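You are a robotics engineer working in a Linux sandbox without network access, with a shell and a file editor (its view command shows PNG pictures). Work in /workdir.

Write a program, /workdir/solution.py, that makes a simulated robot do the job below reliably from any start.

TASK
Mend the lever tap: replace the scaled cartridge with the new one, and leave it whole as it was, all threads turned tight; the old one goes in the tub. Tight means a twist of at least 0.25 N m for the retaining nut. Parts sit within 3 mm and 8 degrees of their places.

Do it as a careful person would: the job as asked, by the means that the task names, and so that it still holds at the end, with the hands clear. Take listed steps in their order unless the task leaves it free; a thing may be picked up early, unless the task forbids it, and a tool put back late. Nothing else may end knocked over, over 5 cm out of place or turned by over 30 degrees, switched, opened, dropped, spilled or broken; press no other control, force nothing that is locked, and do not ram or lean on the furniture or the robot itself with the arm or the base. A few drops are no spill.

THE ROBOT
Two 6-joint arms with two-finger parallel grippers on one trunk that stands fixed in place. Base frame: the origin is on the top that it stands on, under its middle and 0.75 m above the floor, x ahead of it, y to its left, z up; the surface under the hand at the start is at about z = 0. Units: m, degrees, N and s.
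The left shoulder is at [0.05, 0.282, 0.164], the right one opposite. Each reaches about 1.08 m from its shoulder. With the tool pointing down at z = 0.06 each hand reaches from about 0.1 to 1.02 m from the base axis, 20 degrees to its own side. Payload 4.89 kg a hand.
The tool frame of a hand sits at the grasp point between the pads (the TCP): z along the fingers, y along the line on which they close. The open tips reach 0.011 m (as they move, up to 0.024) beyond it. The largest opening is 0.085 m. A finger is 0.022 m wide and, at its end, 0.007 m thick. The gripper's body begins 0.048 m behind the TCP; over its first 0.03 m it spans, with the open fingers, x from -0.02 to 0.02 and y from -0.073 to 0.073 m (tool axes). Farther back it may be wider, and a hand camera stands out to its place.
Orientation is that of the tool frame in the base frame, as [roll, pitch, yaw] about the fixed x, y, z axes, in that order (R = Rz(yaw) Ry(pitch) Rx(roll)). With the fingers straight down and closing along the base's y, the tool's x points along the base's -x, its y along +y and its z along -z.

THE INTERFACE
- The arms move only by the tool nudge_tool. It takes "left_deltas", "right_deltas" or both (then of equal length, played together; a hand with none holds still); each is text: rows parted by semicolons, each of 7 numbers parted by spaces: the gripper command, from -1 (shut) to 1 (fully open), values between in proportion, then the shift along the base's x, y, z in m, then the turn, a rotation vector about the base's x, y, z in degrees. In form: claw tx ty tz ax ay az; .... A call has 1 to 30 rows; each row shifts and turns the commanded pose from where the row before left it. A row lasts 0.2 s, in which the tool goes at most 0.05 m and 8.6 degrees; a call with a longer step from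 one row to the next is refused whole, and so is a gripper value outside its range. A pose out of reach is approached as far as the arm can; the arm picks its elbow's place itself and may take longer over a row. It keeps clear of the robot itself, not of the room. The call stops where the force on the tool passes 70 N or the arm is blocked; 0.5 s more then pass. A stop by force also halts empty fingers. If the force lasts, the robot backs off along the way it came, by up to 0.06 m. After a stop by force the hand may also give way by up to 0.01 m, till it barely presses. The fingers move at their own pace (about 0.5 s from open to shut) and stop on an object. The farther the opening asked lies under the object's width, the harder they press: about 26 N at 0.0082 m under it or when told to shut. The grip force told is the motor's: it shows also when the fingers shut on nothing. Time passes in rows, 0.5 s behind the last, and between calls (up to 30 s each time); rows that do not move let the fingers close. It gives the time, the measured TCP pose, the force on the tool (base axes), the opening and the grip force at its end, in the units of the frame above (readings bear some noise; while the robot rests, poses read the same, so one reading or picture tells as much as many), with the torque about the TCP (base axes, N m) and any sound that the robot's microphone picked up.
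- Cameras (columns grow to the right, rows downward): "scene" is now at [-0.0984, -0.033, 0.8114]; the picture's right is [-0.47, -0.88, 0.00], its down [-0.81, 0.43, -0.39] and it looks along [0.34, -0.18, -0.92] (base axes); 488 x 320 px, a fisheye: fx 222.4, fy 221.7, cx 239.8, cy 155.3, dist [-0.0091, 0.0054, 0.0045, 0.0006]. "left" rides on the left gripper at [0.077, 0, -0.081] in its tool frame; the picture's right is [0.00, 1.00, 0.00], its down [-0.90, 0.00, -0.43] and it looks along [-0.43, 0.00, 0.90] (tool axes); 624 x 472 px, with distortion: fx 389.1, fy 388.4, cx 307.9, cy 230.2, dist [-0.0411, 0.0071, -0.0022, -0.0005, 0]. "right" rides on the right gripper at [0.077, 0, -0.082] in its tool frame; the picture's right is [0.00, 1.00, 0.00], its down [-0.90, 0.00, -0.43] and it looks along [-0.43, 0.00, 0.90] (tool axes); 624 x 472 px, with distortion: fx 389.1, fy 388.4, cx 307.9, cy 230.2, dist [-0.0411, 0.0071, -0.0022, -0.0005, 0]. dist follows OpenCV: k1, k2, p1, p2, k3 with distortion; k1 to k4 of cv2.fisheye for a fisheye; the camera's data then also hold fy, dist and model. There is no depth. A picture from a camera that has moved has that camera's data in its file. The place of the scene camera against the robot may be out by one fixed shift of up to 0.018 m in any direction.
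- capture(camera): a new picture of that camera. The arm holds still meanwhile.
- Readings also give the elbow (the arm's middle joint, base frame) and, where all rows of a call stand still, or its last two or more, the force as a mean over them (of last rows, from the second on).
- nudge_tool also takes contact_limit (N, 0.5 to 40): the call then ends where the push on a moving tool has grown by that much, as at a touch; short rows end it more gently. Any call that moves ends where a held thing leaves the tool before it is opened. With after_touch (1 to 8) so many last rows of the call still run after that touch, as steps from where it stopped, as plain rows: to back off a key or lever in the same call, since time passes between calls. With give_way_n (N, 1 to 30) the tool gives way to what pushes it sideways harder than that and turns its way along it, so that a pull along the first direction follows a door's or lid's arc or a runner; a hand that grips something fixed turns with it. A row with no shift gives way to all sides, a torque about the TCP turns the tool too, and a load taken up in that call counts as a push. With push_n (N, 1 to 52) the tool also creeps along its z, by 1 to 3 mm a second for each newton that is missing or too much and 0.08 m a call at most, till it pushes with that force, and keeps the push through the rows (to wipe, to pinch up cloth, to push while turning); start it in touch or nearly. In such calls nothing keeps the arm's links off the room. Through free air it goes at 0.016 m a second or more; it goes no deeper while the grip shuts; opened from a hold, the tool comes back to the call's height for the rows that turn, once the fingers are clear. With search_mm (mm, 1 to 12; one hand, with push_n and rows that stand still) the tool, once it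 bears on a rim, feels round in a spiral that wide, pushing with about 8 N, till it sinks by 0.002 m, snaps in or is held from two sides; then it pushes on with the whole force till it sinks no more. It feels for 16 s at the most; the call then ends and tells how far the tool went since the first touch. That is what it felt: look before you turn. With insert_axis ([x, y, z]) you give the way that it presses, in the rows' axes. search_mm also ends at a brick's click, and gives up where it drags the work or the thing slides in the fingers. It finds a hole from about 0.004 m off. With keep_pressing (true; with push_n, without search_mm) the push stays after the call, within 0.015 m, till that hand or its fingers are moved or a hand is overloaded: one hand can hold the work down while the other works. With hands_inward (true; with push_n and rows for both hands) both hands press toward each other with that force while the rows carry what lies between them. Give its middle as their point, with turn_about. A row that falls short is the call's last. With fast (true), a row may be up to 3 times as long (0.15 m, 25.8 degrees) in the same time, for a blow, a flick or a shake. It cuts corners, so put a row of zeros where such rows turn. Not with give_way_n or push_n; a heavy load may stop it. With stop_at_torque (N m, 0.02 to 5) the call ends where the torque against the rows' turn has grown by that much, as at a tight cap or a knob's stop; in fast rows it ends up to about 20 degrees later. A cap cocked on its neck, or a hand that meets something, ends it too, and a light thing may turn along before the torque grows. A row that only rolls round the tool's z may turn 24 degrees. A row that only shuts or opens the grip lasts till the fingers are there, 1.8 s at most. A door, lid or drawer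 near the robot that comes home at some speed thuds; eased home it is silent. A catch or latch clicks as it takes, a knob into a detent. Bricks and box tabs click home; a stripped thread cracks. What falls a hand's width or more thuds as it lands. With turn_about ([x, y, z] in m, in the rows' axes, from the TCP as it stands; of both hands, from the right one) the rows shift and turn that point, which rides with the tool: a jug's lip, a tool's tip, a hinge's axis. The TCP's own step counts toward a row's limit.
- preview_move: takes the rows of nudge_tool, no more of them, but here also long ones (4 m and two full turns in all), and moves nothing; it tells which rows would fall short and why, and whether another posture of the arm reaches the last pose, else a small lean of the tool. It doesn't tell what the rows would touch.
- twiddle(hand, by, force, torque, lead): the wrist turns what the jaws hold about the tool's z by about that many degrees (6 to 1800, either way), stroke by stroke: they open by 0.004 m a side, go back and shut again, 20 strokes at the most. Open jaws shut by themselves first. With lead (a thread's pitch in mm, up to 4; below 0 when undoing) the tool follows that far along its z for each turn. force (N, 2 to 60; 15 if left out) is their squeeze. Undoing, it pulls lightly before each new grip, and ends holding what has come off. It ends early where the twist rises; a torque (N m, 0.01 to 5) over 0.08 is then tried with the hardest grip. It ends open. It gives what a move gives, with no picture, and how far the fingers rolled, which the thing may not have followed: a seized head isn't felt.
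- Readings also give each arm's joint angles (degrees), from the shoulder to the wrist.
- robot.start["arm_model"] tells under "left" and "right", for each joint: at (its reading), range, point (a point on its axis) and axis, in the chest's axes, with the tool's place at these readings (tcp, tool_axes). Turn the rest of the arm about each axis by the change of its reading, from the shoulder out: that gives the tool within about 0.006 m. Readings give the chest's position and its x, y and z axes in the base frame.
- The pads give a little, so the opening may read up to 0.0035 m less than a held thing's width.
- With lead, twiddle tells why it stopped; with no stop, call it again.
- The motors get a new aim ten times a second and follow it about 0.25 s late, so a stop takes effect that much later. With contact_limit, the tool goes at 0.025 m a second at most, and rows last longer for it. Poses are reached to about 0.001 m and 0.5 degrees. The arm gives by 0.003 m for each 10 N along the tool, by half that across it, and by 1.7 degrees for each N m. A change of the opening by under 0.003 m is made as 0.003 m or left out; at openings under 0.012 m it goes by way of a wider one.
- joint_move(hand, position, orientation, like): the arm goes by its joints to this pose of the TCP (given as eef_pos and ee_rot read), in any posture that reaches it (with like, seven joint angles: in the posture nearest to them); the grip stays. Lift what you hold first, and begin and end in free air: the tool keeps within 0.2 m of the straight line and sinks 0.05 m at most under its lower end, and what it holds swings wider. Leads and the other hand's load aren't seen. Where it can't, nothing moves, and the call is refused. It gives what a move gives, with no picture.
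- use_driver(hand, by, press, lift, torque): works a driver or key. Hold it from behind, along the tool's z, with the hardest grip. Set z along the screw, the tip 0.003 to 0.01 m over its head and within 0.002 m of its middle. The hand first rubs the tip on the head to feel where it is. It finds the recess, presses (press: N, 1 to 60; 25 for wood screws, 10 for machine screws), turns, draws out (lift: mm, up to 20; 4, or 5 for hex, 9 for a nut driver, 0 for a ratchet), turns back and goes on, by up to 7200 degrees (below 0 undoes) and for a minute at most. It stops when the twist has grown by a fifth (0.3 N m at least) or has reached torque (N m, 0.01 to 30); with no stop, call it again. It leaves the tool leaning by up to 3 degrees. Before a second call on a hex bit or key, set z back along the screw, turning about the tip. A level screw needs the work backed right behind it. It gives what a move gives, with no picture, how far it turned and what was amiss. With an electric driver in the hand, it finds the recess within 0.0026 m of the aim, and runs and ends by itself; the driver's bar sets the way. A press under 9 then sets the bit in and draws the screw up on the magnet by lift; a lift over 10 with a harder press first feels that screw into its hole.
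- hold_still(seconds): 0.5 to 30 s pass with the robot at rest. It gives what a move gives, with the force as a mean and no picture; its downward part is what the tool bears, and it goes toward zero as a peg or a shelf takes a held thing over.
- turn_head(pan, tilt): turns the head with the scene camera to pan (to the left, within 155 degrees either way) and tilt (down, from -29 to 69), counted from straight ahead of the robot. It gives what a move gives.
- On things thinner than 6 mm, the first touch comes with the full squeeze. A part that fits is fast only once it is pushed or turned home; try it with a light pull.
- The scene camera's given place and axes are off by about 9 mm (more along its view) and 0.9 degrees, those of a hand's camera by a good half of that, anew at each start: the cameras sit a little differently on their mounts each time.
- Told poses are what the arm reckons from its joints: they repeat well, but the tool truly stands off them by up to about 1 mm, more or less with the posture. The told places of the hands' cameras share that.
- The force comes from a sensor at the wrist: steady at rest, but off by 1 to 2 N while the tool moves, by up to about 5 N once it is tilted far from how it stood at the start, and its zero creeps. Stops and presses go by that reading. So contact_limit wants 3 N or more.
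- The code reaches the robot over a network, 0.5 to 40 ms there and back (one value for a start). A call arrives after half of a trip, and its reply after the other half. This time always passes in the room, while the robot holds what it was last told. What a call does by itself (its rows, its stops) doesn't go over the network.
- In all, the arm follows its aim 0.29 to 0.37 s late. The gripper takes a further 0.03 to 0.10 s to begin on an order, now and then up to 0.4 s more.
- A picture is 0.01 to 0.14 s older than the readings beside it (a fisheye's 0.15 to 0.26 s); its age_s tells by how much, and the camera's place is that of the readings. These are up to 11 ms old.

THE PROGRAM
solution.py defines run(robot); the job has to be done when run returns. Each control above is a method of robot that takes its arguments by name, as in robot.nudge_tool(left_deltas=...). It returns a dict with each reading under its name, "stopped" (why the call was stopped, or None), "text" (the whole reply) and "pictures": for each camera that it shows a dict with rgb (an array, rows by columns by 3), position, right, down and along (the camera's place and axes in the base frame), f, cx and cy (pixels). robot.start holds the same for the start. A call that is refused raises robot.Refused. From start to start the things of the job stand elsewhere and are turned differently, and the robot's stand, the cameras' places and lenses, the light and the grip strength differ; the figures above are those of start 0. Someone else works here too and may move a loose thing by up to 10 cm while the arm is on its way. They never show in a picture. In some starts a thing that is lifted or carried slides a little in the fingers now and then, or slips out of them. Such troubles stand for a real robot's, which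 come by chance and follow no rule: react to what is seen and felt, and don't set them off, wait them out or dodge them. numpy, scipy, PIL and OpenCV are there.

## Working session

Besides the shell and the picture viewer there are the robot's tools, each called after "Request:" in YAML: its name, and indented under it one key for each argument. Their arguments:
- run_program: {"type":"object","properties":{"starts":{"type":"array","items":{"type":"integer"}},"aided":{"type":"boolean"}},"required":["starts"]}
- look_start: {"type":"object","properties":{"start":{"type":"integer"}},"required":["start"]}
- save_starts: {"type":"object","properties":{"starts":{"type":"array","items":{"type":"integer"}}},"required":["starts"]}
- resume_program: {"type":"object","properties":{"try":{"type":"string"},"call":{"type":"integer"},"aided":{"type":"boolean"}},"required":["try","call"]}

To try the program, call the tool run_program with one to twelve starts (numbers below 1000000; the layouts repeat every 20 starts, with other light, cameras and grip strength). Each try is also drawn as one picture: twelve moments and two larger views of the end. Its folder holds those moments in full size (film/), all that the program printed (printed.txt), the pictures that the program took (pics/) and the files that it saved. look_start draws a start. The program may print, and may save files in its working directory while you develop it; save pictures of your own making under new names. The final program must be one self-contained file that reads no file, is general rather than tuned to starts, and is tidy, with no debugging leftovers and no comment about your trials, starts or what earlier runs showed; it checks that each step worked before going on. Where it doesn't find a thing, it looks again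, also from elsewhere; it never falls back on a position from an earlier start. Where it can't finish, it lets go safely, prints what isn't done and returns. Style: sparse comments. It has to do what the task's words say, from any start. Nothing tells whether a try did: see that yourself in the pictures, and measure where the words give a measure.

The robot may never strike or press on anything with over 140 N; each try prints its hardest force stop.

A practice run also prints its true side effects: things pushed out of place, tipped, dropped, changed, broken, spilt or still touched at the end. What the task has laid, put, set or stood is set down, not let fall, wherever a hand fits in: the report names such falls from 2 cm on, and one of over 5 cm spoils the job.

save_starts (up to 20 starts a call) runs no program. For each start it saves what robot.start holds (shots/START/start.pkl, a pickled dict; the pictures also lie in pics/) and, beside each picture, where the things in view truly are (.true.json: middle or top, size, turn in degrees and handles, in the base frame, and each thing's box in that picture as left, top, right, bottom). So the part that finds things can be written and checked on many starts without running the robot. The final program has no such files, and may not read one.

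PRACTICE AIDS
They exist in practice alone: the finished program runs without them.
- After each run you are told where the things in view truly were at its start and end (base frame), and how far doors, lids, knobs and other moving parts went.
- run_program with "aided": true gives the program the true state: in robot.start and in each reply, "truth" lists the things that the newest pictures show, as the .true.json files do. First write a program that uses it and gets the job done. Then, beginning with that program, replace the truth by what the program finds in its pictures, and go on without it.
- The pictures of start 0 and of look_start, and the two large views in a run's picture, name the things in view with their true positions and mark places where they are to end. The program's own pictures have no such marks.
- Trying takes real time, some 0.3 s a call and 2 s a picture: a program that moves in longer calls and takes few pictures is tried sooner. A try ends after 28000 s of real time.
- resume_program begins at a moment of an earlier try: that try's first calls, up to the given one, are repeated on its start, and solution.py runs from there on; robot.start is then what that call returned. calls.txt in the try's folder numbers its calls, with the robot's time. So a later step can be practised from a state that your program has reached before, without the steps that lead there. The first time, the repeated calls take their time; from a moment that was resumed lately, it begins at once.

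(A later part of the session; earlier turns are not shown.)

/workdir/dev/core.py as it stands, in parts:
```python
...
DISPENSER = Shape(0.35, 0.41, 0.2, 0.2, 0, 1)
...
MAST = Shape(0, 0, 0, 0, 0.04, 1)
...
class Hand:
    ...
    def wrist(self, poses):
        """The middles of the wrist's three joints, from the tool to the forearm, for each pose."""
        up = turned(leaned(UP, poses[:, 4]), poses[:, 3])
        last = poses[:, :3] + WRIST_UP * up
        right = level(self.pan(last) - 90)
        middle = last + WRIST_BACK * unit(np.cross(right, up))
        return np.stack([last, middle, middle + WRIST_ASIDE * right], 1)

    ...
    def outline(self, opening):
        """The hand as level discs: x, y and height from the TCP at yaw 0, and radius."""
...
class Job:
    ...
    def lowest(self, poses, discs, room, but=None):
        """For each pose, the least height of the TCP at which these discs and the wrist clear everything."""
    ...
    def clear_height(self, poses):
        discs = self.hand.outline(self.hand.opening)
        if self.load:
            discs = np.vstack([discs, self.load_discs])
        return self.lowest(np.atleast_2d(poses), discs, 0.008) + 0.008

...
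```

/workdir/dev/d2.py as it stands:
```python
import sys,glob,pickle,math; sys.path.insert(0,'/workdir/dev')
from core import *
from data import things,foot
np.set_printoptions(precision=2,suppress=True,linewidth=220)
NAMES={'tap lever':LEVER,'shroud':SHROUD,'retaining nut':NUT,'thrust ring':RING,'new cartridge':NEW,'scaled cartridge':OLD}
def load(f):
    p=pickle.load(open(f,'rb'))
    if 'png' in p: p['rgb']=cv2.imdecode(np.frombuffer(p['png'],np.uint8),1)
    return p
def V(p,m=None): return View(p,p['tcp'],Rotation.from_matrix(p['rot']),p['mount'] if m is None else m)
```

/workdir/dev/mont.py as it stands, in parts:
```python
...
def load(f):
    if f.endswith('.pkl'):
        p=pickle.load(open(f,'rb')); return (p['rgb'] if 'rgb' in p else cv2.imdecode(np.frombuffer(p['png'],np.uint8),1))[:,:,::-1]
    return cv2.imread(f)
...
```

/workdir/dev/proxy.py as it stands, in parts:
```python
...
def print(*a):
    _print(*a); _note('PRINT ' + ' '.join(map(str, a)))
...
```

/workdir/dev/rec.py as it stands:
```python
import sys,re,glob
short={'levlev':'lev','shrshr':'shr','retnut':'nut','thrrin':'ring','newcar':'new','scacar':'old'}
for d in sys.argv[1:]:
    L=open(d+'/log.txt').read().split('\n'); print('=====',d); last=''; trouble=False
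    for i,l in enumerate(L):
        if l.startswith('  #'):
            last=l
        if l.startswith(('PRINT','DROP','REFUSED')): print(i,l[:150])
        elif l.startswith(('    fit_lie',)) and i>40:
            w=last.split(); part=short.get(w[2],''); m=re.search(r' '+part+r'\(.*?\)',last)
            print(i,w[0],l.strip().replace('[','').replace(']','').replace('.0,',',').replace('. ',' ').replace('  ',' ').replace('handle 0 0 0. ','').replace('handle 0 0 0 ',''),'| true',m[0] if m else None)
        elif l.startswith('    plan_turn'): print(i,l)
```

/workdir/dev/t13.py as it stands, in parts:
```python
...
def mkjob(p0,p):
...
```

```bash
cd /workdir && sed -n 720,1060p dev/core.py
```

```text
        discs = self.hand.outline(self.hand.opening)
        if self.load:
            discs = np.vstack([discs, self.load_discs])
        return self.lowest(np.atleast_2d(poses), discs, 0.008) + 0.008

    def in_reach(self, poses, rises=(0, 0.07)):
        return np.all([self.hand.reaches(poses + [0, 0, rise, 0, 0], self.mat[1] - ELBOW_ROOM) for rise in rises], 0)

    def travel(self, pos, yaw, lean=0.0):
        """Takes the hand there, upright on the way if a leaning wrist has no room to swing."""
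        try:
            self.hop(pos, yaw, lean)
        except NoRoom:
            self.hop(self.hand.pos, self.hand.yaw, 0)
            self.hop(pos, yaw, 0)
            self.hop(pos, yaw, lean)

    def hop(self, pos, yaw, lean):
        """Takes the hand straight there over whatever is in the way; it ends higher if it has to."""
        start, goal = self.hand.pose, np.r_[pos, yaw, lean]
        change = np.abs(goal - start)
        path = np.linspace(start, goal, 2 + int(max(np.linalg.norm(change[:2]) / 0.004, *change[3:] / 3)))
        needs = self.clear_height(path)
        needs[:min(np.argmax(needs < CEILING), 6)] = start[2]  # it may leave the margin of a tall thing
        path[1:-1, 2] = 0
        path[:, 2] = np.maximum(path[:, 2], needs)
        if needs.max() > CEILING or not self.in_reach(path[-1:], (0,)):
            raise NoRoom("there is no room for the arm")
        if max(change[:3]) < 0.003 and change[4] < 1 and path[:, 2].max() < start[2] + 0.003:
            self.hand.roll(yaw - start[3])
        else:
            self.hand.follow(path[upper_hull(path[:, 2])][int(path[0, 2] < start[2] + 0.001):])

    def carry(self, xy, yaw):
        """Takes the load there; between the tap and the back of the mat it keeps over open ground."""
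        ends = turned(np.array([self.hand.pos[:2], xy]) - self.tap[:2], -self.mat[2])
        near, far = sorted(ends, key=np.linalg.norm)
        if np.linalg.norm(near) < 0.02 and far[0] > 0.07 and abs(far[1]) > 0.09:
            self.travel([*self.tap[:2] + turned((far[0], 0.068 * np.sign(far[1])), self.mat[2]), 0], yaw)
        self.travel([*xy, 0], yaw)

    def grasp_yaw(self, part, foot):
        """The yaw nearest to the part's heading at which the fingers fit round it."""
        heading = self.headings.get(part, 0) if part in (LEVER, NEW) else self.tap[2]
        if foot[2] > 0.04:
            return self.hand.nearest_yaw(foot, heading)
        turns = (0, 180) if part is LEVER else sorted(range(-170, 181, 10), key=abs)
        poses = np.array([[*foot, self.hand.nearest_yaw(foot, heading + turn), 0] for turn in turns])
        if part is LEVER:
            poses = poses[np.abs(wrap(2 * (poses[:, 3] - heading))) < 20]
        for room, opening in ((0.008, part.opening), (0.001, part.width + 0.008)):
            free = self.lowest(poses, self.hand.outline(opening), room, part) < foot[2] + part.hold + 0.001
            if free.any():
                return poses[free.argmax(), 3]
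        return None

    def resting_place(self, part, lean=0.0, next_leans=(), margin=0.0):
        """A spot on the mat near the part's own and a yaw, with room for this lean and, if may be, the next."""
        wanted = self.tap[:2] + turned(part.rest, self.mat[2])
        spots = wanted + lattice((0.25, 0.45), 0.01)
        spots = spots[distance_to(MAT, self.mat, spots) < -part.radius - 0.002]
        spots = spots[np.argsort(np.linalg.norm(spots - wanted, axis=1))]
        footprint = self.footprint(part, part.hold) + [0, 0, 0, margin]
        z = MAT_TOP + (0.026 if next_leans else min(part.hold + 0.003, 0.045) if lean else part.hold + 0.003)
        for leans, turn in product(({0, lean, *next_leans}, {0, lean}), sorted(range(-150, 181, 30), key=abs)):
            yaws = self.hand.nearest_yaw(spots, self.mat[2] + turn)
            poses = np.c_[spots, np.full(len(spots), z), yaws, np.zeros(len(spots))]
            poses = poses[self.lowest(poses, footprint, 0.01) < MAT_TOP + part.hold + 0.001]
            for each in leans:
                poses[:, 4] = each
                free = self.lowest(poses, self.hand.outline(part.opening), 0.01) < z
                poses = poses[free & self.in_reach(poses)]
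            if len(poses):
                return poses[0, :2], poses[0, 3]
        raise NoRoom(f"there is no room for the {part.name}")

    def plan_turn(self, part, lie):
        """The best way to take a part so as to turn it towards upright, or None."""
        plans = (plan._replace(cost=plan.cost + 40 * rank) for rank, waist in enumerate(part.waists)
                 for most_askew in (0.15, 0.55) for plan in self.plans(part, lie, waist, most_askew))
        return min(plans, key=by_score, default=None)

    def plans(self, part, lie, waist, most_askew):
        """The ways to take a part at this waist, with the fingers at most so far off square to it."""
        point = lie.middle + lie.axis * (waist.height - part.height / 2) + lie.handle * waist.out
        grips = lattice((150, 50, 0.007), (5, 5, 0.0035)) + [self.hand.pan(point), 0, 0.009]
        on_axis, on_handle = np.abs(level(grips[:, 0] + 90) @ np.transpose([lie.axis, lie.handle])).T
        askew = np.sqrt(np.abs(1 - on_axis ** 2)) if waist.faces else np.maximum(on_axis, on_handle * bool(waist.out))
        square = (askew < most_askew) & (on_handle < 0.7) & (grips[:, 1] <= LEANS[1])
        yaw, lean, bite, askew, on_handle = np.c_[grips, askew, on_handle][square].T
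        up = turned(leaned(UP, lean), yaw)
        poses = np.c_[point + up * (fingertip(waist.width) - bite)[:, None], yaw, lean]

        tilt = np.degrees(np.arctan2(-level(yaw) @ lie.axis, lie.axis[2])) * (not waist.faces)
        if part is LEVER:  # upside down, it is turned the way that swings its handle under it
            tilt -= 360 * np.sign(tilt) * ((np.abs(tilt) > 120) & (tilt * (level(yaw) @ lie.handle) < 0))
        least = tilt - lean + np.clip(lean - tilt, *LEANS)
        end_tilt = np.sign(least) * 90 * np.ceil((np.abs(least) - 20) / 90)
        end_tilt = np.where((on_handle > 0.15) | (waist.out > 0), 180 * np.round(tilt / 180), end_tilt)
        end_lean = np.clip(end_tilt - tilt + lean, *LEANS)

        opening = min(waist.width + 0.003 + 0.04 * most_askew, 0.085)
        discs = np.vstack([self.hand.outline(opening), self.hand.outline(waist.width)])
        clash, brush, cramp = (np.maximum(self.lowest(poses, discs, room, but) - poses[:, 2], 0)
                               for room, but in ((0.001, LEAFLET[0]), (0.001, None), (0.006, None)))
        missed = sum(np.all(np.abs(poses - miss) < (0.02, 0.02, 0.02, 30, 25), 1) for miss in self.misses)
        costs = (np.abs(end_tilt) + np.abs(tilt - lean + end_lean - end_tilt) + 0.1 * np.abs(lean)
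                 + 0.2 * np.abs(end_lean) + 100 * (askew + missed) + 30 * on_handle - 2500 * bite
                 + 10000 * clash + 200 * (brush > 0.004) + 15 * (cramp > 0.003) + 50 * most_askew)
        along = up @ lie.axis
        reach = 0.011 * np.linalg.norm(np.cross(up, lie.axis), axis=1) + np.maximum(bite * along, -0.012 * along)
        fine = (clash < 0.004) & (waist.height - reach > waist.floor) & (up @ lie.handle < 0.8) & self.in_reach(poses)
        return [Plan(costs[i], poses[i], end_lean[i], end_tilt[i], waist, opening) for i in np.flatnonzero(fine)]

    # Looking

    def look(self):
        picture = self.robot.capture(camera="right")["pictures"]["right"]
        return View(picture, self.hand.pos, self.hand.tool, self.mount)

    def overview(self, aside=0.0):
        self.hand.spread(0.085)
        self.travel([self.mat[0], self.mat[1] + aside, 0.33], self.mat[2], -15)
        view = self.look()
        self.first_views.setdefault(aside, view)
        return view

    def place_tap(self, pose):
        self.tap = pose
        for part in filter(self.on_tap, self.feet):
            self.feet[part] = np.r_[pose[:2], self.feet[part][2]]

    def survey(self):
        """Finds the tap and the tub anew."""
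        view = self.overview()
        pose, fit = fit_outline([view], PLATE, self.tap, (0.012, 0.012, 15))
        if fit < 0.38:
            pose, fit = fit_outline([view], PLATE, self.tap, (0.11, 0.11, 15))
        if fit >= 0.38:
            moved = np.linalg.norm(pose[:2] - self.tap[:2]) > 0.003
            self.place_tap(pose if moved else np.r_[self.tap[:2], pose[2]])
        tub = find_tub(view)
        self.tub = self.tub if tub is None else tub
        return view

    def sight_on_tap(self, part, height):
        """Looks for a part on the tap from two sides, and corrects the tap's pose by what shows."""
        self.hand.spread(part.opening)
        hover, views = np.r_[self.tap[:2], height + part.hold + HOVER], []
        for turn in (80, 0):
            self.travel(hover, self.hand.nearest_yaw(hover, self.tap[2] + turn))
            views.append(self.look())
        foot, fit = match(views, part, np.r_[self.tap[:2], part.seat + 0.013], (0.006, 0.006, 0.016))
        if fit < part.clear or not has_skin(views[1], part, foot):
            return False
        if part is LEVER:
            dot = find_dot(views[1], foot[2] + DOT_HEIGHT)
            if dot is None:
                return False
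            self.headings[part] = dot[1]
        self.feet[part] = foot
        shift = (foot[:2] - self.tap[:2]) * (foot[2] < part.seat + 0.004)
        pose = self.tap + np.r_[shift * (1 if np.linalg.norm(shift) > 0.0015 else 0.4), 0]
        plate, fit = fit_outline(views, PLATE, pose, (0.002, 0.002, 24))
        self.place_tap(np.r_[pose[:2], plate[2]] if fit > 0.2 else pose)
        if part is NEW:
            self.headings[part] = lug_heading(views[1], foot)[0]
        return True

    def stands_free(self, part, xy):
        """Looks for a part about here; tells whether it stands there with room for the fingers."""
        self.hand.spread(part.opening)
        for _ in range(3):
            foot = np.r_[xy, self.ground(xy)]
            yaw = self.grasp_yaw(part, foot)
            self.travel(foot + [0, 0, part.hold + HOVER], self.mat[2] if yaw is None else yaw)
            view = self.look()
            foot, fit = match([view], part, foot, (0.016, 0.016, 0))
            if self.ground(foot) != self.ground(xy):
                foot, fit = match([view], part, np.r_[foot[:2], self.ground(foot)], (0.016, 0.016, 0))
            if fit < part.clear or not has_skin(view, part, foot):
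                return False
            settled = np.linalg.norm(foot[:2] - xy) < 0.006
            if part is LEVER:
                dot = find_dot(view, foot[2] + DOT_HEIGHT)
                if dot is None:
                    return False
                self.headings[part] = dot[1]
            if part is NEW:
                self.headings[part], face_on = lug_heading(view, foot)
                settled = settled and face_on
            self.feet[part], xy = foot, foot[:2]
            if settled:
                break
        return self.grasp_yaw(part, foot) is not None

    def look_round(self, place):
        """Pictures of a place from three sides, less one in which it is hidden."""
        self.hand.spread(0.085)
        views = []
        for turn in (90, 0, -90):
            with suppress(NoRoom):
                self.travel(place + [0, 0, 0.125], self.hand.nearest_yaw(place, self.mat[2] + turn))
                views.append(self.look())
        clear = [view for view in views if place[2] > 0.04 or not self.hidden(view, place + 0.02 * UP, 0)]
        return clear if len(clear) >= 2 else views

    def sight_lie(self, part, place):
        """Looks for a part in any pose about this place; gives how it lies, or None."""
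        views = self.look_round(place)
        dot = spot_dot(views) if part is LEVER else None
        if dot is not None:
            far = np.linalg.norm(dot[:2] - place[:2]) > 0.03
            place = np.r_[dot[:2], max(dot[2] - 0.04, 0)]
            views = self.look_round(place) if far else views
        if len(views) < 2:
            return None
        fit, lie = fit_lie(views, part, place)
        foot = lie.middle - lie.axis * part.height / 2
        known = any(np.linalg.norm(other - foot) < 0.015 for other in self.feet.values() if other[2] < 0.04)
        coloured = sum(has_skin(view, part, foot, lie.axis) for view in views) > len(views) - 2
        if fit < part.plain or known or not coloured:
            return None
        ground = self.ground(foot)
        upright, fit = match(views, part, np.r_[foot[:2], ground], (0.008, 0.008, 0.006))
        if lie.axis[2] > 0.9 and foot[2] < 0.04 and fit > part.clear and upright[2] < ground + 0.0025:
            return Lie(upright + UP * part.height / 2, UP, unit(lie.handle * [1, 1, 0]))
        return lie

    def suspects(self, part, aside):
        """Where a missing part may be: the new cartridge shows by its blue, the others by what has changed."""
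        now, first = self.overview(aside), self.first_views[aside]
        cells = lattice((0.17, 0.33, 0), 0.002).reshape(171, 331, 3) + [self.mat[0] - 0.035, self.mat[1], 0.025]
        if part is NEW:
            strange = (now.sample(now.tints[2], cells) < -0.36).astype(float)
        else:
            before, after = (view.sample(cv2.GaussianBlur(view.rgb, (0, 0), 1.5), cells) for view in (first, now))
            ratio = np.log((after + 10) / (before + 10))
            ratio = np.nan_to_num(ratio - np.nanmedian(ratio, (0, 1)))
            change = np.max([ratio.max(-1), np.ptp(ratio, axis=-1), -ratio.max(-1) / 4], 0)  # shadows count less
            strange = np.clip(change / 0.2 - 0.5, 0, 1) * ~is_navy(after)
        strange[self.hidden(now, cells, 0.005)] = 0
        cover, found = cv2.GaussianBlur(strange, (0, 0), 7, borderType=cv2.BORDER_CONSTANT), []
        while cover.max() > 0.12 and len(found) < 5:
            found.append(cells.reshape(-1, 3)[cover.argmax()] * [1, 1, 0])
            cover[np.linalg.norm(cells[..., :2] - found[-1][:2], axis=-1) < 0.04] = 0
        return found

    def hiding_places(self, part):
        yield np.r_[self.tap[:2], max(part.seat, 0.075)]
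        for aside in self.first_views:
            yield from self.suspects(part, aside)
        yield from turned(NOOKS, self.tap[2]) + self.tap * [1, 1, 0]

    def locate(self, part):
        """Sights a part where it was left, or else searches for it and sets it upright."""
        places = self.hiding_places(part)
        if self.on_tap(part):
            if self.sight_on_tap(part, self.feet[part][2]):
                return
        elif part in self.feet:
            if self.stands_free(part, self.feet[part][:2]):
                return
            places = chain([self.feet[part] * [1, 1, 0]], places)
        self.feet.pop(part, None)
        if not self.sight_on_tap(part, part.seat + 0.03) and not any(self.retrieve(part, place) for place in places):
            raise Trouble(f"the {part.name} is not to be found or not to be reached")

    def measure_load(self):
        """Where the held part's foot is from the TCP, at yaw 0; the part has to hang true."""
        part, hand = self.load, self.hand
        view = self.look()
        foot, fit = match([view], part, hand.pos - [0, 0, part.hold + 0.009], (0.002, 0.002, 0.013))
        drop = hand.pos[2] - foot[2]
        if not hand.holds() or fit < 0.8 * part.clear or drop > part.hold + 0.006:
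            raise Trouble(f"the {part.name} has slid in the fingers")
        if abs(drop - self.load_drop) < 0.003:
            drop = self.load_drop
            foot, _ = match([view], part, hand.pos - [0, 0, drop], (0.003, 0.003, 0))
        if part is LEVER:
            dot = find_dot(view, foot[2] + DOT_HEIGHT)
            self.load_turn = self.load_turn if dot is None else wrap(dot[1] - hand.yaw)
        if part is NEW:
            heading, face_on = lug_heading(view, foot)
            self.load_turn = wrap(heading - hand.yaw) if face_on else self.load_turn
        return np.array([turned(foot - hand.pos, -hand.yaw)[0], 0, -drop])

    # Handling

    def set_out(self):
        """Swings the left arm out of the way, finds the kit and calibrates the right camera on it."""
        left, hand = self.other, self.hand
        left.rise(max(0.47 - left.pos[2], 0), 0.04)
        first = left.sense * left.read("joint angles")[0]
        pans = np.linspace(first, 130, 2 + int((130 - first) / 6))
        left.follow([[*(left.base + turned((0.38, -WRIST_ASIDE), pan)), 0.62, pan, 0] for pan in pans], 0.045)
        hand.reply = left.reply
        hand.rise(max(0.36 - hand.pos[2], 0), 0.04)
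        view, (dot, heading) = self.find_tap()
        views, pixels = [view], [view.project(dot)]
        for turn, z in ((0, 0.26), (-150, 0.26), (-150, 0.175), (-50, 0.175), (50, 0.175), (140, 0.175), (140, 0.26)):
            goal = np.r_[dot[:2], z, hand.pan(dot) + turn, 0]
            if abs(hand.pose[4]) < 1:
                hand.roll(goal[3] - hand.yaw)
            hand.follow(goal)
            views.append(self.look())
            found = find_dot(views[-1], dot[2])
            if found is None:
                views.pop()
            else:
                pixels.append(views[-1].project(found[0]))
        self.mount, dot, error = calibrate(views, pixels, dot)
        if len(views) < 5 or error > 1.5:
            raise Trouble("the hand's camera could not be calibrated")
        view.mounted(self.mount)
        plate, _ = fit_outline([view], PLATE, np.r_[dot[:2], heading], (0.002, 0.002, 15))
        self.tap = np.r_[dot[:2], plate[2]]
        self.mat, _ = fit_outline([view], MAT, self.tap + np.r_[turned((0.025, 0), plate[2]), 0], (0.04, 0.04, 3))
        self.feet = {part: np.r_[dot[:2], part.seat] for part in (LEVER, SHROUD, NUT, RING, OLD)}
        self.headings[LEVER] = heading
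        for shift in ((0, 0), (0, -0.08), (0, 0.1)):
            self.tub = find_tub(view)
            if self.tub is not None:
                break
            hand.follow([*self.mat[:2] + shift, 0.33, 0, -15])
            view = self.look()
        else:
            raise Trouble("the tub is not to be found")
        for aside in (0.0, 0.12):
            for place in self.suspects(NEW, aside)[:1]:
                self.feet.setdefault(NEW, place + [0, 0, MAT_TOP])

    def find_tap(self):
        """A picture from above that shows the lever's dot, and that dot."""
        for pan in (0, 35, -35):
            self.hand.reply = self.robot.turn_head(pan=pan, tilt=66)
            middle = find_mat(View(self.robot.capture(camera="scene")["pictures"]["scene"]))
            if middle is None:
                continue
            for shift in ((0, 0), (0.05, 0.08), (0.07, -0.05)):
                self.hand.follow([*(middle + shift), 0.33, 0, -15])
```

```bash
cd /workdir && sed -n 1060,1369p dev/core.py
```

```text
                self.hand.follow([*(middle + shift), 0.33, 0, -15])
                view = self.look()
                found = find_dot(view, LEVER.seat + DOT_HEIGHT)
                if found is not None:
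                    return view, found
        raise Trouble("the tap is not to be found")

    def stroke_ends(self):
        pan = self.hand.pan(self.tap)
        return pan - 150, pan + 150

    def regrip_nut(self, z, yaw):
        self.hand.spread(NUT.width + 0.012)
        self.hand.roll(yaw - self.hand.yaw)
        self.hand.follow([*self.tap[:2], z, yaw, 0])
        self.hand.close_on(NUT.width)

    def unscrew(self):
        """Turns the held nut anticlockwise, stroke by stroke, till it comes away."""
        hand, (first, last) = self.hand, self.stroke_ends()
        z = hand.pos[2]
        hand.roll(15, pace=1.5)
        for _ in range(8):
            angle = last - hand.yaw
            if hand.roll(angle, 0.001 + PITCH * angle / 360, stop_at_torque=0.6):
                angle -= last - hand.yaw
            if not hand.rise(0.004, 0.001, contact_limit=4):
                return
            z = min(z + PITCH * angle / 360, THREAD_START + NUT.hold)
            self.regrip_nut(z, first)
        raise Trouble("the nut does not come off")

    def screw_down(self, brisk):
        """Turns the held nut clockwise: briskly by so many degrees, then by feel till it is tight."""
        hand, (last, first) = self.hand, self.stroke_ends()
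        total, wary, firm = 0.0, 0, 0
        while total < 3 * THREAD_TURN:
            if hand.yaw < last + 3:
                self.regrip_nut(NUT.seat + NUT.hold + 0.002, first)
            before = hand.yaw
            if total < brisk - 30:
                angle = min(before - last, brisk - total)
                if hand.roll(-angle, -0.001 - PITCH * angle / 360, stop_at_torque=0.5):
                    brisk, wary = 0, 3
            elif wary:
                hand.roll(-3)
                twist = hand.twist()
                firm += (twist > 0.3) + (twist > 0.45)
                if firm >= 4:
                    hand.spread(NUT.opening)
                    return
                wary = 3 if twist > 0.15 else wary - 1
            else:
                angle = min(before - last, 30)
                if hand.roll(-angle, -PITCH * angle / 360, 5, stop_at_torque=0.2) or hand.read("ft_torque")[2] > 0.2:
                    wary = 3
            total += max(before - hand.yaw, 1)
        raise Trouble("the nut does not come tight")

    def fetch(self, part):
        """Takes a part that was just sighted, frees it if it is on the tap, and lifts it clear."""
        hand = self.hand
        fitted = self.on_tap(part)
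        foot = np.r_[self.feet[part][:2], part.seat] if self.sits(part) else self.feet[part]
        yaw = self.stroke_ends()[0] if fitted and part is NUT else self.grasp_yaw(part, foot)
        if yaw is None:
            raise Trouble(f"the fingers do not fit round the {part.name}")
        z = foot[2] + part.hold - 0.003 * (fitted and part is RING)
        self.travel([*foot[:2], z + HOVER], yaw)
        hand.spread(part.width + 0.008)
        hand.follow([*foot[:2], hand.pos[2], yaw, 0])
        hand.feel_down(z, 0.005)
        if hand.pos[2] > z + 0.003:
            raise Trouble(f"the fingers met something on the way to the {part.name}")
        hand.close_on(part.width)
        self.load_drop = hand.pos[2] - foot[2]
        if fitted and part is NUT:
            self.unscrew()
        del self.feet[part]
        self.load, self.load_turn = part, wrap(self.headings.get(part, 0) - hand.yaw)
        self.load_discs = self.footprint(part, part.height + 0.022)
        if fitted and part in (LEVER, SHROUD):
            hand.rise(0.006, 0.0007)
        self.lift(foot)

    def lift(self, place):
        """Lifts the load clear of this place; from under the spout it is first drawn out."""
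        part, hand = self.load, self.hand
        shifts = lattice((0.06, 0.06), 0.005)
        free = distance_to(SPOUT, self.tap, place[:2] + shifts) > max(part.radius, part.height / 2) + 0.004
        shift = min(shifts[free], key=np.linalg.norm)
        if place[2] < 0.04 and shift.any():
            hand.follow(hand.pose + [*shift, 0.012, 0, 0], 0.008)
        hand.rise(self.clear_height(hand.pose)[0] - hand.pos[2], 0.012)
        self.check_load()

    def check_load(self):
        if not self.hand.holds():
            raise Trouble(f"the {self.load.name} has left the fingers")

    def let_go(self):
        self.load = None
        self.hand.spread(self.hand.opening + 0.021)
        self.hand.rise(HOVER)

    def release(self, z):
        """Lets go of the held part, whose foot is at this height."""
        self.feet[self.load], self.headings[self.load] = np.r_[self.hand.pos[:2], z], wrap(self.hand.yaw + self.load_turn)
        self.let_go()

    def touch_down(self):
        self.check_load()
        if not self.hand.feel_down(self.ground(self.hand.pos) + 0.012):
            raise Trouble(f"the {self.load.name} found nothing to stand on")

    def put_down(self, xy, yaw):
        self.carry(xy, yaw)
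        self.touch_down()
        self.release(float(self.ground(xy)))

    def retrieve(self, part, place):
        """Turns a part that lies about here, step by step, till it stands; tells whether that was done."""
        for _ in range(6):
            lie = self.sight_lie(part, place)
            if lie is None:
                return False
            if lie.axis is UP and self.stands_free(part, lie.middle[:2]):
                return True
            self.feet.pop(part, None)
            plan = self.plan_turn(part, lie)
            if plan is None:
                return False
            self.take_fallen(part, lie, plan)
            place = self.set_fallen(lie, plan)
        raise Trouble(f"the {part.name} does not come upright")

    def take_fallen(self, part, lie, plan):
        hand, pose = self.hand, plan.pose
        self.misses.append(pose)
        self.travel(pose[:3] + [0, 0, 0.07], *pose[3:])
        hand.spread(plan.opening)
        hand.follow([*pose[:2], hand.pos[2], *pose[3:]])
        if hand.feel_down(pose[2], 0.003) and hand.pos[2] > pose[2] + 0.006:
            raise Trouble(f"the fingers met something on the way to the {part.name}")
        hand.close_on(plan.waist.width)
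        self.misses.clear()
        balls = [(lie.middle + lie.axis * along, part.radius + 0.008) for along in (-part.height / 3, part.height / 3)]
        balls += [(lie.middle + lie.handle * out + lie.axis * 0.012, 0.02) for out in (0.04, 0.075)]
        self.load, self.load_turn = part, bearing(-leaned(turned(lie.handle, -pose[3]), plan.lean - pose[4]))
        self.load_discs = np.array([(*leaned(turned(middle - hand.pos, -pose[3]), -pose[4]) - UP * radius, radius)
                                    for middle, radius in balls])
        self.lift(lie.middle)

    def set_fallen(self, lie, plan):
        """Sets a part on the mat, upright or nearer to that than it lay; gives where."""
        part, hand = self.load, self.hand
        swings = part is LEVER and abs(plan.tilt) == 90
        if swings:
            self.load_turn = 180 * (level(plan.pose[3]) @ lie.handle < 0)
        rolls = plan.waist.faces or plan.tilt and part in (OLD, NEW)
        xy, yaw = self.resting_place(part, plan.lean, LEANS if plan.tilt else (), 0.025 * rolls)
        backwards = level(yaw + self.load_turn)
        top_side = level(yaw + 90) * np.sign(level(plan.pose[3] + 90) @ lie.axis)
        aside = 0.025 * plan.waist.faces * top_side - (0.07 if swings else plan.waist.out) * backwards
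        self.travel([*xy + aside[:2], 0], yaw, plan.lean)
        self.touch_down()
        if swings:  # it stands on its handle's tip, and turns between the fingers as its head is swung down
            angles = np.radians(np.arange(0, 71, 5))[:, None]
            arc = (hand.pos[2] - MAT_TOP - 0.008) * (np.sin(angles) * backwards + np.cos(angles) * UP)
            hand.rise(-0.002)
            hand.play(np.pad(np.diff(arc, axis=0), ((0, 0), (0, 3))), contact_limit=25)
            self.touch_down()
        if plan.waist.faces:  # it stands on its edge, and one finger tips it onto its foot
            self.load = None
            hand.spread(part.height + 0.036)
            hand.rise(MAT_TOP + 1.6 * part.radius + fingertip(hand.opening) - hand.pos[2])
            hand.play([[*-0.004 * top_side, 0, 0, 0]] * 12, contact_limit=6)
        self.let_go()
        return np.r_[xy, 0]

    def insert(self):
        """Lowers the held part onto the tap, feeling for the way in."""
        part, hand = self.load, self.hand
        z, slack = (THREAD_START, 0.0045) if part is NUT else (part.seat, 0.003 if part is RING else 0.004)

        def yaw():
            if part is NUT:
                return self.stroke_ends()[1]
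            return hand.nearest_yaw(self.tap, self.tap[2] - self.load_turn * (part in (LEVER, NEW)))

        self.measure_load()
        self.carry(self.tap[:2], yaw())
        offset = self.measure_load()
        hand.follow([*(self.tap[:2] - turned(offset[:2], yaw())), hand.pos[2], yaw(), 0])
        for feel in (False, False, True, False, True, False):
            if feel:
                hand.stay(2, push_n=6, search_mm=4)
            elif not hand.feel_down(z - offset[2] - 0.006):
                raise Trouble(f"the {part.name} did not meet the tap")
            self.check_load()
            if hand.pos[2] + offset[2] < z + slack:
                return
        raise Trouble(f"the {part.name} does not go on")

    def press_home(self, part):
        """Pushes a snap fit home from above with the fingertips."""
        hand = self.hand
        hand.spread(0.024 if part is SHROUD else 0.012)
        hand.follow([*self.tap[:2], part.seat + part.height + 0.034, hand.yaw, 0])
        for force in (32, 45):
            hand.stay(6, push_n=force)
            if "snap" in hand.heard.split("pop")[-1]:
                break
        hand.rise(0.015)

    def free_hand(self):
        """After trouble: stands what is still held on the mat, and lifts the hand."""
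        part, hand = self.load, self.hand
        if part and hand.holds():
            hand.rise(max(self.clear_height(hand.pose)[0] - hand.pos[2], 0), 0.005, contact_limit=12)
            with suppress(NoRoom):
                xy, yaw = self.resting_place(part)
                self.carry(xy, yaw)
            self.touch_down()
            self.release(float(self.ground(hand.pos)))
        else:
            self.load = None
            hand.spread(max(hand.read("finger_gap"), hand.opening) + 0.012)
            hand.rise(0.03)

    # The steps of the job

    def take_off(self, part):
        self.locate(part)
        self.fetch(part)
        self.put_down(*self.resting_place(part))
        self.locate(part)
        if self.on_tap(part):
            raise Trouble(f"the {part.name} is still on the tap")

    def scrap(self, part):
        self.survey()
        self.locate(part)
        self.fetch(part)
        towards = turned(self.tap[:2] + [0.1, 0] - self.tub[:2], -self.tub[2])
        spot = self.tub[:2] + turned(np.sign(towards) * (0.008, 0.022), self.tub[2])
        self.put_down(spot, self.hand.nearest_yaw(spot, self.tub[2]))
        self.locate(part)
        if distance_to(TUB, self.tub, self.feet[part]) > -0.015:
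            raise Trouble(f"the {part.name} is not in the tub")

    def put_on(self, part):
        hand = self.hand
        self.locate(part)
        if not self.sits(part):
            self.fetch(part)
            hand.heard = ""
            self.insert()
            if part is NUT:
                self.feet[part], self.load = np.r_[self.tap[:2], part.seat], None
                self.screw_down(THREAD_TURN - 220)
            else:
                self.release(part.seat)
        elif part is NUT:
            self.regrip_nut(part.seat + part.hold + 0.002, self.stroke_ends()[1])
            self.screw_down(0)
        if part in (SHROUD, LEVER):
            self.press_home(part)
        self.locate(part)
        if not self.sits(part):
            raise Trouble(f"the {part.name} does not sit in its place")

    def attempt(self, step, part):
        for tries_left in reversed(range(TRIES)):
            try:
                return step(part)
            except (Trouble, self.robot.Refused) as trouble:
                if not tries_left:
                    raise
                print(f"Trying again: {trouble}")
                self.recover()

    def recover(self):
        for _ in range(3):
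            try:
                self.free_hand()
                return self.survey()
            except (Trouble, self.robot.Refused) as trouble:
                print(f"While letting go: {trouble}")


def run(robot):
    job = Job(robot)
    steps = [("find the new cartridge", job.locate, NEW)]
    steps += [(f"take off the {part.name}", job.take_off, part) for part in (LEVER, SHROUD, NUT, RING)]
    steps += [("put the scaled cartridge in the tub", job.scrap, OLD)]
    steps += [(f"fit the {part.name}", job.put_on, part) for part in (NEW, RING, NUT, SHROUD, LEVER)]
    ready = False
    try:
        job.set_out()
        ready = True
        while steps:
            job.attempt(*steps[0][1:])
            steps.pop(0)
    except (Trouble, robot.Refused) as trouble:
        print(f"Stopped: {trouble}. Not done: {', '.join(step[0] for step in steps)}.")
    else:
        print("The tap is mended and the scaled cartridge is in the tub.")
    if ready:
        job.recover()
```

```bash
cd /workdir && cat dev/t13.py | head -60; cat dev/proxy.py; cat dev/drops.py; python dev/rec.py runs/023_start179 | cut -c1-220 | head -80
```

```text
from d2 import *
import types
class FakeRobot:
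    def __init__(s):
        s.start=pickle.load(open('/workdir/shots/0/start.pkl','rb'))
def truth(p):
    return {k['name']:k for k in p['truth']}
cases=[(127,21),(132,32),(132,46),(133,41),(134,14),(135,15),(136,32),(137,18),(137,36),(138,39),(140,18),(141,17)]
short={'levlev':LEVER,'shrshr':SHROUD,'retnut':NUT,'thrrin':RING,'newcar':NEW,'scacar':OLD}
def mkjob(p0,p):
    j=Job(FakeRobot()); t=truth(p0); 
    tp=t['lever tap']; h=tp['yaw']+90
    lev=t['tap lever']
    v0=V(p0)
    dot=find_dot(v0,0.132)
    j.tap=np.r_[dot[0][:2],wrap(h)]
    j.tap[2]=fit_outline([v0],PLATE,np.r_[dot[0][:2],dot[1]],(0.002,0.002,15))[0][2]
    j.mat,_=fit_outline([v0],MAT,j.tap+np.r_[turned((0.025,0),j.tap[2]),0],(0.04,0.04,3))
    j.tub=find_tub(v0)
    return j,v0
if __name__=='__main__':
  for s,n in cases:
    p0=load(glob.glob(f'/workdir/runs/019_start{s}/010_*')[0]); f=glob.glob(f'/workdir/runs/019_start{s}/{n:03d}_*.pkl')[0]; p=load(f)
    part=short[f.split('_')[-1][:-4]]
    j,v0=mkjob(p0,p)
    t=truth(p)
    for name,pt in NAMES.items():
        if name in t and pt is not part:
            k=t[name]; j.feet[pt]=np.r_[k['centre'][:2],k['foot_top_z'][0]]
            if pt is LEVER:
                d=find_dot(V(p),k['foot_top_z'][0]+DOT_HEIGHT)
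                if d: j.feet[pt][:2]=d[0][:2]; j.headings[pt]=d[1]
        elif pt is not part and pt in (NUT,RING,OLD): j.feet[pt]=np.r_[j.tap[:2],pt.seat]
    j.first_views[0.0]=v0; j.overview=lambda a:V(p)
    k=t.get([n for n in NAMES if NAMES[n] is part][0])
    print(s,n,part.name,'true',None if k is None else (np.round(np.array(k['centre'])*1000),k['tilt']),[np.round(x[:2]*1000) for x in j.suspects(part,0.0)], 'tap',j.tap*[1000,1000,1])


import json as _json, pickle as _pickle, sys as _sys, time as _time
_run = run
_T0 = _time.time()
def _note(s):
    with open('log.txt', 'a') as o: o.write(s + '\n')
_print = print
def print(*a):
    _print(*a); _note('PRINT ' + ' '.join(map(str, a)))
_SHORT = {'tap lever': 'lev', 'shroud': 'shr', 'retaining nut': 'nut', 'thrust ring': 'ring', 'new cartridge': 'new', 'scaled cartridge': 'old', 'lever tap': 'tap', 'tub': 'tub'}
class _Proxy:
    def __init__(self, robot):
        self._r, self.start, self.Refused, self._n, self._calls, self._job = robot, robot.start, robot.Refused, 0, 0, None
    def __getattr__(self, name):
        def call(**kw):
            f = _sys._getframe(1); stack = []; part = ''
            while f and f.f_code.co_name != 'run':
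                stack.append(f.f_code.co_name)
                if isinstance(f.f_locals.get('self'), Job): self._job = f.f_locals['self']
                if isinstance(f.f_locals.get('part'), Part): part = f.f_locals['part'].name.split()[0][:3] + f.f_locals['part'].name.split()[-1][:3]
                f = f.f_back
            where = '<'.join(s for s in stack if s not in ('play', 'attempt', '<listcomp>', '<genexpr>', 'look', '_dropping_play', '_suspects_logged'))
            try: r = getattr(self._r, name)(**kw)
            except self.Refused as e:
                _note(f'REFUSED {where} {e}'); raise
            self._calls += 1
            if name == 'capture':
                self._n += 1
                p = r['pictures'][kw['camera']]; t = r.get('truth') or []
                t = t['things'] if isinstance(t, dict) else t
                j = self._job
                meta = dict({k: v for k, v in p.items() if k != 'rgb'}, tcp=j.hand.pos, rot=j.hand.tool.as_matrix(), truth=t, mount=j.mount, where=where, part=part,
                            png=cv2.imencode('.png', np.asarray(p['rgb']))[1].tobytes())
                _pickle.dump(meta, open(f'{self._n:03d}_{where.split("<")[0]}_{part}.pkl', 'wb'))
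                tr = ' '.join(f"{_SHORT[k['name']]}({k['centre'][0]*1000:.0f} {k['centre'][1]*1000:.0f} f{k['foot_top_z'][0]*1000:.0f} y{k['yaw']+90:.0f}" + (f" T{k['tilt']}" if k['tilt'] else '') + ')' for k in t if k['name'] in _SHORT)
                _note(f'  #{self._n} {where} {part} tap={np.round(j.tap * [1000, 1000, 1], 1) if j.tap is not None else None} {tr}')
                return r
            s = 'left' if 'left_deltas' in kw else 'right'
            extra = [l[:200] for l in r['text'].split('\n') if not l.startswith(('left_', 'right_', 'chest', 'head', 't:', 'left joints', 'right joints', 'truth', 'stops so far', 'stopped in row'))]
            g = lambda v, k=1, d=1: ' '.join(f'{x*k:.{d}f}' for x in v)
            q = r[s + '_joint angles']
            _note(f"{self._calls} {s[0]} t={r['t']} {where} {part} p={g(r[s+'_eef_pos'],1000)} y={q[0]-q[6]:.1f} l={math.degrees(math.acos(min(1, -Rotation.from_euler('xyz', r[s+'_ee_rot'], degrees=True).apply([0, 0, 1])[2]))):.0f} F={g(r[s+'_wrist_force'])} Tz={r[s+'_ft_torque'][2]:.2f} g={r[s+'_finger_gap']*1000:.1f} ey={r[s+'_elbow'][1]*1000:.0f} {('STOP ' + r['stopped'][:40]) if r['stopped'] else ''} {extra or ''}")
            return r
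        return call
_match = match
def match(views, part, guess, reach):
    foot, fit = _match(views, part, guess, reach)
    _note(f'    match {part.name} {np.round(foot * 1000, 1)} fit {fit:.2f}')
    return foot, fit
def run(robot):
    _run(_Proxy(robot))
    _note(f'END w={_time.time()-_T0:.0f}')
_fit_lie = fit_lie
def fit_lie(views, part, place):
    t = _time.process_time()
    fit, lie = _fit_lie(views, part, place)
    foot = lie.middle - lie.axis * part.height / 2
    _note(f'    fit_lie {part.name} at {np.round(place * 1000)} -> {np.round(lie.middle * 1000)} T{math.degrees(math.acos(np.clip(lie.axis[2], -1, 1))):.0f} way {bearing(lie.axis):.0f} handle {np.round(lie.handle, 1)} fit {fit:.2f} skin {[int(has_skin(v, part, foot, lie.axis)) for v in views]}')
    return fit, lie
_plan_turn = Job.plan_turn
def _plan_logged(self, part, lie):
    r = _plan_turn(self, part, lie)
    _note(f'    plan_turn {np.round(r.pose * [1000, 1000, 1000, 1, 1])} w{r.waist.width} o{r.opening:.3f} lean {r.lean:.0f} tilt {r.tilt:.0f} cost {r.cost:.0f}' if r else '    plan_turn none')
    return r
Job.plan_turn = _plan_logged
_suspects = Job.suspects
def _suspects_logged(self, part, aside):
    r = _suspects(self, part, aside)
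    _note(f'    suspects {part.name} {[np.round(x[:2] * 1000).tolist() for x in r]}')
    return r
Job.suspects = _suspects_logged


# practice only: lets go of a carried part on purpose, to exercise the recovery
import random as _random
_rng = _random.Random()
_CHANCE = {'default': 0.3, ('take_off', 'lever'): 1, ('scrap', 'scaled cartridge'): 0.6, ('put_on', 'new cartridge'): 0.6}
_plan = {}
_play = Hand.play
def _dropping_play(self, steps, **guards):
    f = _sys._getframe(1); names = []; job = None
    while f and f.f_code.co_name != 'run':
        names.append(f.f_code.co_name)
        if isinstance(f.f_locals.get('self'), Job): job = f.f_locals['self']
        f = f.f_back
    if job and job.load and self.held_width and not guards and not {'recover', 'turn_up'} & set(names):
        step = next((n for n in names if n in ('take_off', 'scrap', 'put_on')), None)
        key = (step, job.load.name)
        length = np.linalg.norm(np.array(steps)[:, :3], axis=1).cumsum()
        if key not in _plan:
            _plan[key] = (_rng.uniform(0.03, 0.08) if key == ('take_off', 'lever') else _rng.uniform(0.03, 0.18)) if _rng.random() < _CHANCE.get(key, _CHANCE['default']) else 9e9
        if length[-1] > _plan[key] and len(steps) <= 28:
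            k = int(np.argmax(length > _plan[key])); _plan[key] = 9e9
            claws = [2 * self.opening / 0.085 - 1] * k + [2 * (job.load.width + 0.012) / 0.085 - 1] * 2
            rows = '; '.join(' '.join(f'{v:.6f}' for v in (c, *s)) for c, s in zip(claws, list(steps) + [[0] * 6] * 2))
            self.reply = self.robot.nudge_tool(right_deltas=rows)
            self.opening, self.held_width = job.load.width + 0.012, None
            _note(f'DROP {key} at {np.round(self.pos * 1000)}')
            raise Trouble('practice drop')
        _plan[key] -= length[-1]
    return _play(self, steps, **guards)
Hand.play = _dropping_play
===== runs/023_start179
54 DROP ('take_off', 'lever') at [210.  20. 179.]
55 PRINT Trying again: practice drop
74 #21 fit_lie lever at 210 20 109 -> 197 20 133 T58 way -177 handle -0.5 -0 -0.8 fit 0.64 skin 1, 1, 1 | true  lev(177 19 f56 y3 T58)
76     plan_turn [195.  20. 139.   1.  20.] w0.046 o0.055 lean -38 tilt -0 cost -19
95 #24 fit_lie lever at 151 235  0 -> 151 235 15 T3 way 111 handle -1 -0 -0 fit 0.70 skin 1, 1, 1 | true  lev(120 234 f5 y1)
183 DROP ('take_off', 'retaining nut') at [210.  19. 169.]
184 PRINT Trying again: practice drop
243 DROP ('take_off', 'thrust ring') at [308.  89.  56.]
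244 PRINT Trying again: practice drop
263 #43 fit_lie thrust ring at 210 19 97 -> 211 18 98 T11 way -35 fit 0.59 skin 0, 0, 0 | true  ring(284 72 f5 y2)
273 #47 fit_lie thrust ring at 282 69  0 -> 285 72  9 T2 way -121 fit 0.77 skin 1, 1, 1 | true  ring(284 72 f5 y2)
312 DROP ('scrap', 'scaled cartridge') at [192. -58. 174.]
313 PRINT Trying again: practice drop
334 #59 fit_lie scaled cartridge at 210 19 75 -> 207  3 126 T1 way 127 fit 0.54 skin 1, 1, 1 | true  old(204 3 f91 y8)
336     plan_turn [207.   2. 121. -52.   0.] w0.035 o0.044 lean -1 tilt -0 cost -32
355 #62 fit_lie scaled cartridge at 260 -81  0 -> 258 -80 41 T0 way -147 fit 0.56 skin 1, 1, 1 | true  old(257 -82 f5 y57)
390 DROP ('put_on', 'new cartridge') at [197.  93. 165.]
391 PRINT Trying again: practice drop
410 #72 fit_lie new cartridge at 210 19 75 -> 205 18 107 T5 way 164 fit 0.39 skin 0, 0, 0 | true  new(192 120 f5 y62)
420 #76 fit_lie new cartridge at 194 123  0 -> 193 122 41 T1 way -117 fit 0.61 skin 1, 1, 1 | true  new(192 120 f5 y62)
495 DROP ('put_on', 'retaining nut') at [262.  52. 153.]
496 PRINT Trying again: practice drop
515 #94 fit_lie retaining nut at 210 19 82 -> 211 19 94 T11 way -176 fit 0.51 skin 0, 0, 0 | true  nut(303 78 f5 y-20)
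525 #98 fit_lie retaining nut at 302 77  0 -> 304 78 18 T2 way -150 fit 0.68 skin 1, 1, 1 | true  nut(303 78 f5 y-20)
669 PRINT The tap is mended and the scaled cartridge is in the tub.
```

```bash
cd /workdir && ls shots | head -30; python - <<'E'
import json,glob
f=sorted(glob.glob('shots/0/pics/*.true.json'))
for g in f:
    print(g)
    d=json.load(open(g))
    print(json.dumps(d)[:3000])
    break
E
```

```text
0
1
10
11
12
13
14
15
16
17
18
19
2
3
4
5
6
7
8
9
shots/0/pics/000_left.true.json
{"time_s": 0.0, "things": [{"name": "new cartridge", "centre": [0.212, 0.178, 0.041], "size": [0.035, 0.039, 0.072], "yaw": -21.0, "tilt": 0, "foot_top_z": [0.005, 0.077]}, {"name": "shroud", "centre": [0.26, 0.02, 0.094], "size": [0.057, 0.057, 0.03], "yaw": -90.0, "tilt": 0, "foot_top_z": [0.079, 0.109], "box": [0, -19, 74, 14]}, {"name": "tap lever", "centre": [0.229, 0.02, 0.124], "size": [0.046, 0.107, 0.03], "yaw": -90.0, "tilt": 0, "foot_top_z": [0.109, 0.139], "box": [-17, -18, 46, 4]}, {"name": "scrap tray", "top": [0.22, -0.145, 0.009], "size": [0.114, 0.084], "yaw": -90.0}, {"name": "blue cold water paddle", "centre": [0.45, 0.348, 0.2], "handles": [[0.433, 0.348, 0.198]], "moves": "turns", "axis": [-0.04, -1.0, 0.0], "pivot": [0.48, 0.347, 0.208], "now": -0.0, "shut_open": [0.0, 20.0], "box": [387, 185, 450, 265]}, {"name": "bottle seat", "centre": [0.613, 0.396, 0.353], "size": [0.207, 0.207, 0.092], "yaw": -92.0, "tilt": 0, "foot_top_z": [0.307, 0.399]}, {"name": "red hot water paddle", "centre": [0.454, 0.451, 0.2], "handles": [[0.437, 0.451, 0.198]], "moves": "turns", "axis": [-0.04, -1.0, 0.0], "pivot": [0.484, 0.449, 0.208], "now": -0.0, "shut_open": [0.0, 20.0], "box": [512, 192, 575, 259]}, {"name": "water dispenser", "centre": [0.59, 0.397, 0.193], "size":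 [0.282, 0.291, 0.385], "yaw": -92.0, "tilt": 0, "foot_top_z": [0.0, 0.385], "box": [295, 176, 637, 480]}, {"name": "leaflet", "centre": [0.567, -0.266, 0.133], "size": [0.42, 0.193, 0.265], "yaw": -102.0, "tilt": 0, "foot_top_z": [0.0, 0.265], "box": [-22, 188, 91, 401]}, {"name": "drip tray grille", "centre": [0.482, 0.402, 0.028], "size": [0.217, 0.064, 0.004], "yaw": -92.0, "tilt": 0, "foot_top_z": [0.026, 0.029], "box": [333, 168, 508, 222]}, {"name": "drip tray", "centre": [0.482, 0.402, 0.019], "size": [0.227, 0.074, 0.023], "yaw": -92.0, "tilt": 0, "foot_top_z": [0.007, 0.03], "box": [329, 160, 512, 225]}, {"name": "grey and yellow cloth", "centre": [0.573, 0.123, 0.011], "corners": [[0.65, 0.052, 0.011], [0.668, 0.188, 0.009], [0.442, 0.195, 0.003], [0.488, 0.045, 0.016]], "top_z": 0.028, "own_corners": [[0.491, 0.19, 0.003], [0.442, 0.195, 0.003], [0.55, 0.228, 0.003], [0.482, 0.155, 0.008]], "lies_open": 0.32, "box": [137, 154, 286, 311]}]}
```

```bash
cd /workdir && cat > dev/t24.py <<'E'
from t13 import *
p0=load(glob.glob('/workdir/runs/023_start180/010_*')[0])
j,v0=mkjob(p0,p0)
print(j.tap,j.mat)
j.hand.opening=0.037
for pose in ([0.2371,0.0207,0.2097,186,35],[0.2371,0.0207,0.2097,191.5,35],[0.2364,0.0209,0.140,191.5,35],[0.2364,0.0209,0.140,186,35],[0.2364,0.0209,0.140,186,-35]):
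    pose=np.array([pose])
    print(pose, j.clear_height(pose), j.lowest(pose,j.hand.outline(0.037),0.008,DISPENSER), j.lowest(pose,j.hand.outline(0.037),0.008,MAST), np.round(j.hand.wrist(pose),3).tolist())
E
cd dev && python t24.py; sed -n 60,70p ../runs/023_start180/log.txt | cut -c1-300; grep -n "fit_lie\|plan_turn" ../runs/023_start180/log.txt
```

```text
[0.26 0.02 0.04] [ 0.29  0.02 -0.1 ]
[[  0.24   0.02   0.21 186.    35.  ]] [0.12] [0.11] [0.11] [[[0.375, 0.035, 0.408], [0.31, -0.022, 0.458], [0.398, -0.123, 0.458]]]
[[  0.24   0.02   0.21 191.5   35.  ]] [0.13] [0.12] [0.12] [[[0.373, 0.048, 0.408], [0.31, -0.01, 0.459], [0.4, -0.108, 0.459]]]
[[  0.24   0.02   0.14 191.5   35.  ]] [0.13] [0.12] [0.12] [[[0.372, 0.049, 0.338], [0.309, -0.009, 0.39], [0.4, -0.108, 0.39]]]
[[  0.24   0.02   0.14 186.    35.  ]] [0.12] [0.11] [0.11] [[[0.374, 0.035, 0.338], [0.309, -0.022, 0.388], [0.398, -0.123, 0.388]]]
[[  0.24   0.02   0.14 186.   -35.  ]] [0.13] [0.12] [0.12] [[[0.098, 0.006, 0.338], [0.061, -0.08, 0.306], [0.184, -0.134, 0.306]]]
53 r t=61.8 stay<spread<overview<survey<recover levlev p=290.9 1.3 207.5 y=-0.3 l=0 F=0.5 0.3 -0.4 Tz=0.00 g=85.3 ey=-419  
54 r t=63.2 follow<hop<travel<overview<survey<recover levlev p=284.8 19.9 330.4 y=0.7 l=15 F=1.6 0.1 -1.3 Tz=0.02 g=85.3 ey=-403  
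  #16 overview<survey<recover levlev tap=[260.   19.7  -0.4] new(212 178 f5 y69) shr(260 20 f79 y0) lev(221 19 f57 y5 T57) old(258 20 f53 y0) tap(235 20 f5 y0) tub(220 -145 f5 y0)
56 r t=64.4 stay<spread<sight_on_tap<locate<take_off levlev p=284.8 19.9 330.2 y=0.7 l=15 F=1.6 0.2 -1.2 Tz=0.02 g=64.4 ey=-403  
57 r t=67.3 follow<hop<travel<sight_on_tap<locate<take_off levlev p=259.7 20.2 209.1 y=80.3 l=0 F=0.5 -0.1 -0.1 Tz=0.00 g=64.4 ey=-417  
  #17 sight_on_tap<locate<take_off levlev tap=[ 2.60e+02  1.97e+01 -1.00e-01] new(212 178 f5 y69) shr(260 20 f79 y0) lev(221 19 f57 y5 T57) old(258 20 f53 y0) tap(235 20 f5 y0) tub(220 -145 f5 y0)
59 r t=68.8 roll<hop<travel<sight_on_tap<locate<take_off levlev p=259.8 20.3 208.9 y=-0.2 l=0 F=0.6 -0.2 -0.1 Tz=0.01 g=64.4 ey=-417  
  #18 sight_on_tap<locate<take_off levlev tap=[ 2.60e+02  1.97e+01 -1.00e-01] new(212 178 f5 y69) shr(260 20 f79 y0) lev(221 19 f57 y5 T57) tap(235 20 f5 y0) tub(220 -145 f5 y0)
    match lever [254.7  16.5 107.5] fit 0.26
61 r t=70.0 stay<spread<look_round<sight_lie<retrieve<locate<take_off levlev p=259.8 20.3 208.9 y=-0.1 l=0 F=0.7 0.2 -0.3 Tz=0.00 g=85.3 ey=-417  
62 r t=73.2 follow<hop<travel<look_round<sight_lie<retrieve<locate<take_off levlev p=260.0 20.3 233.7 y=89.8 l=0 F=0.4 0.0 -0.3 Tz=0.01 g=85.3 ey=-424  
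76:    fit_lie lever at [260.  20. 109.] -> [240.  21. 134.] T57 way -173 handle [-0.5 -0.  -0.8] fit 0.66 skin [1, 1, 1]
78:    plan_turn [237.  21. 139. 186. -35.] w0.046 o0.055 lean 22 tilt -0 cost -24
```

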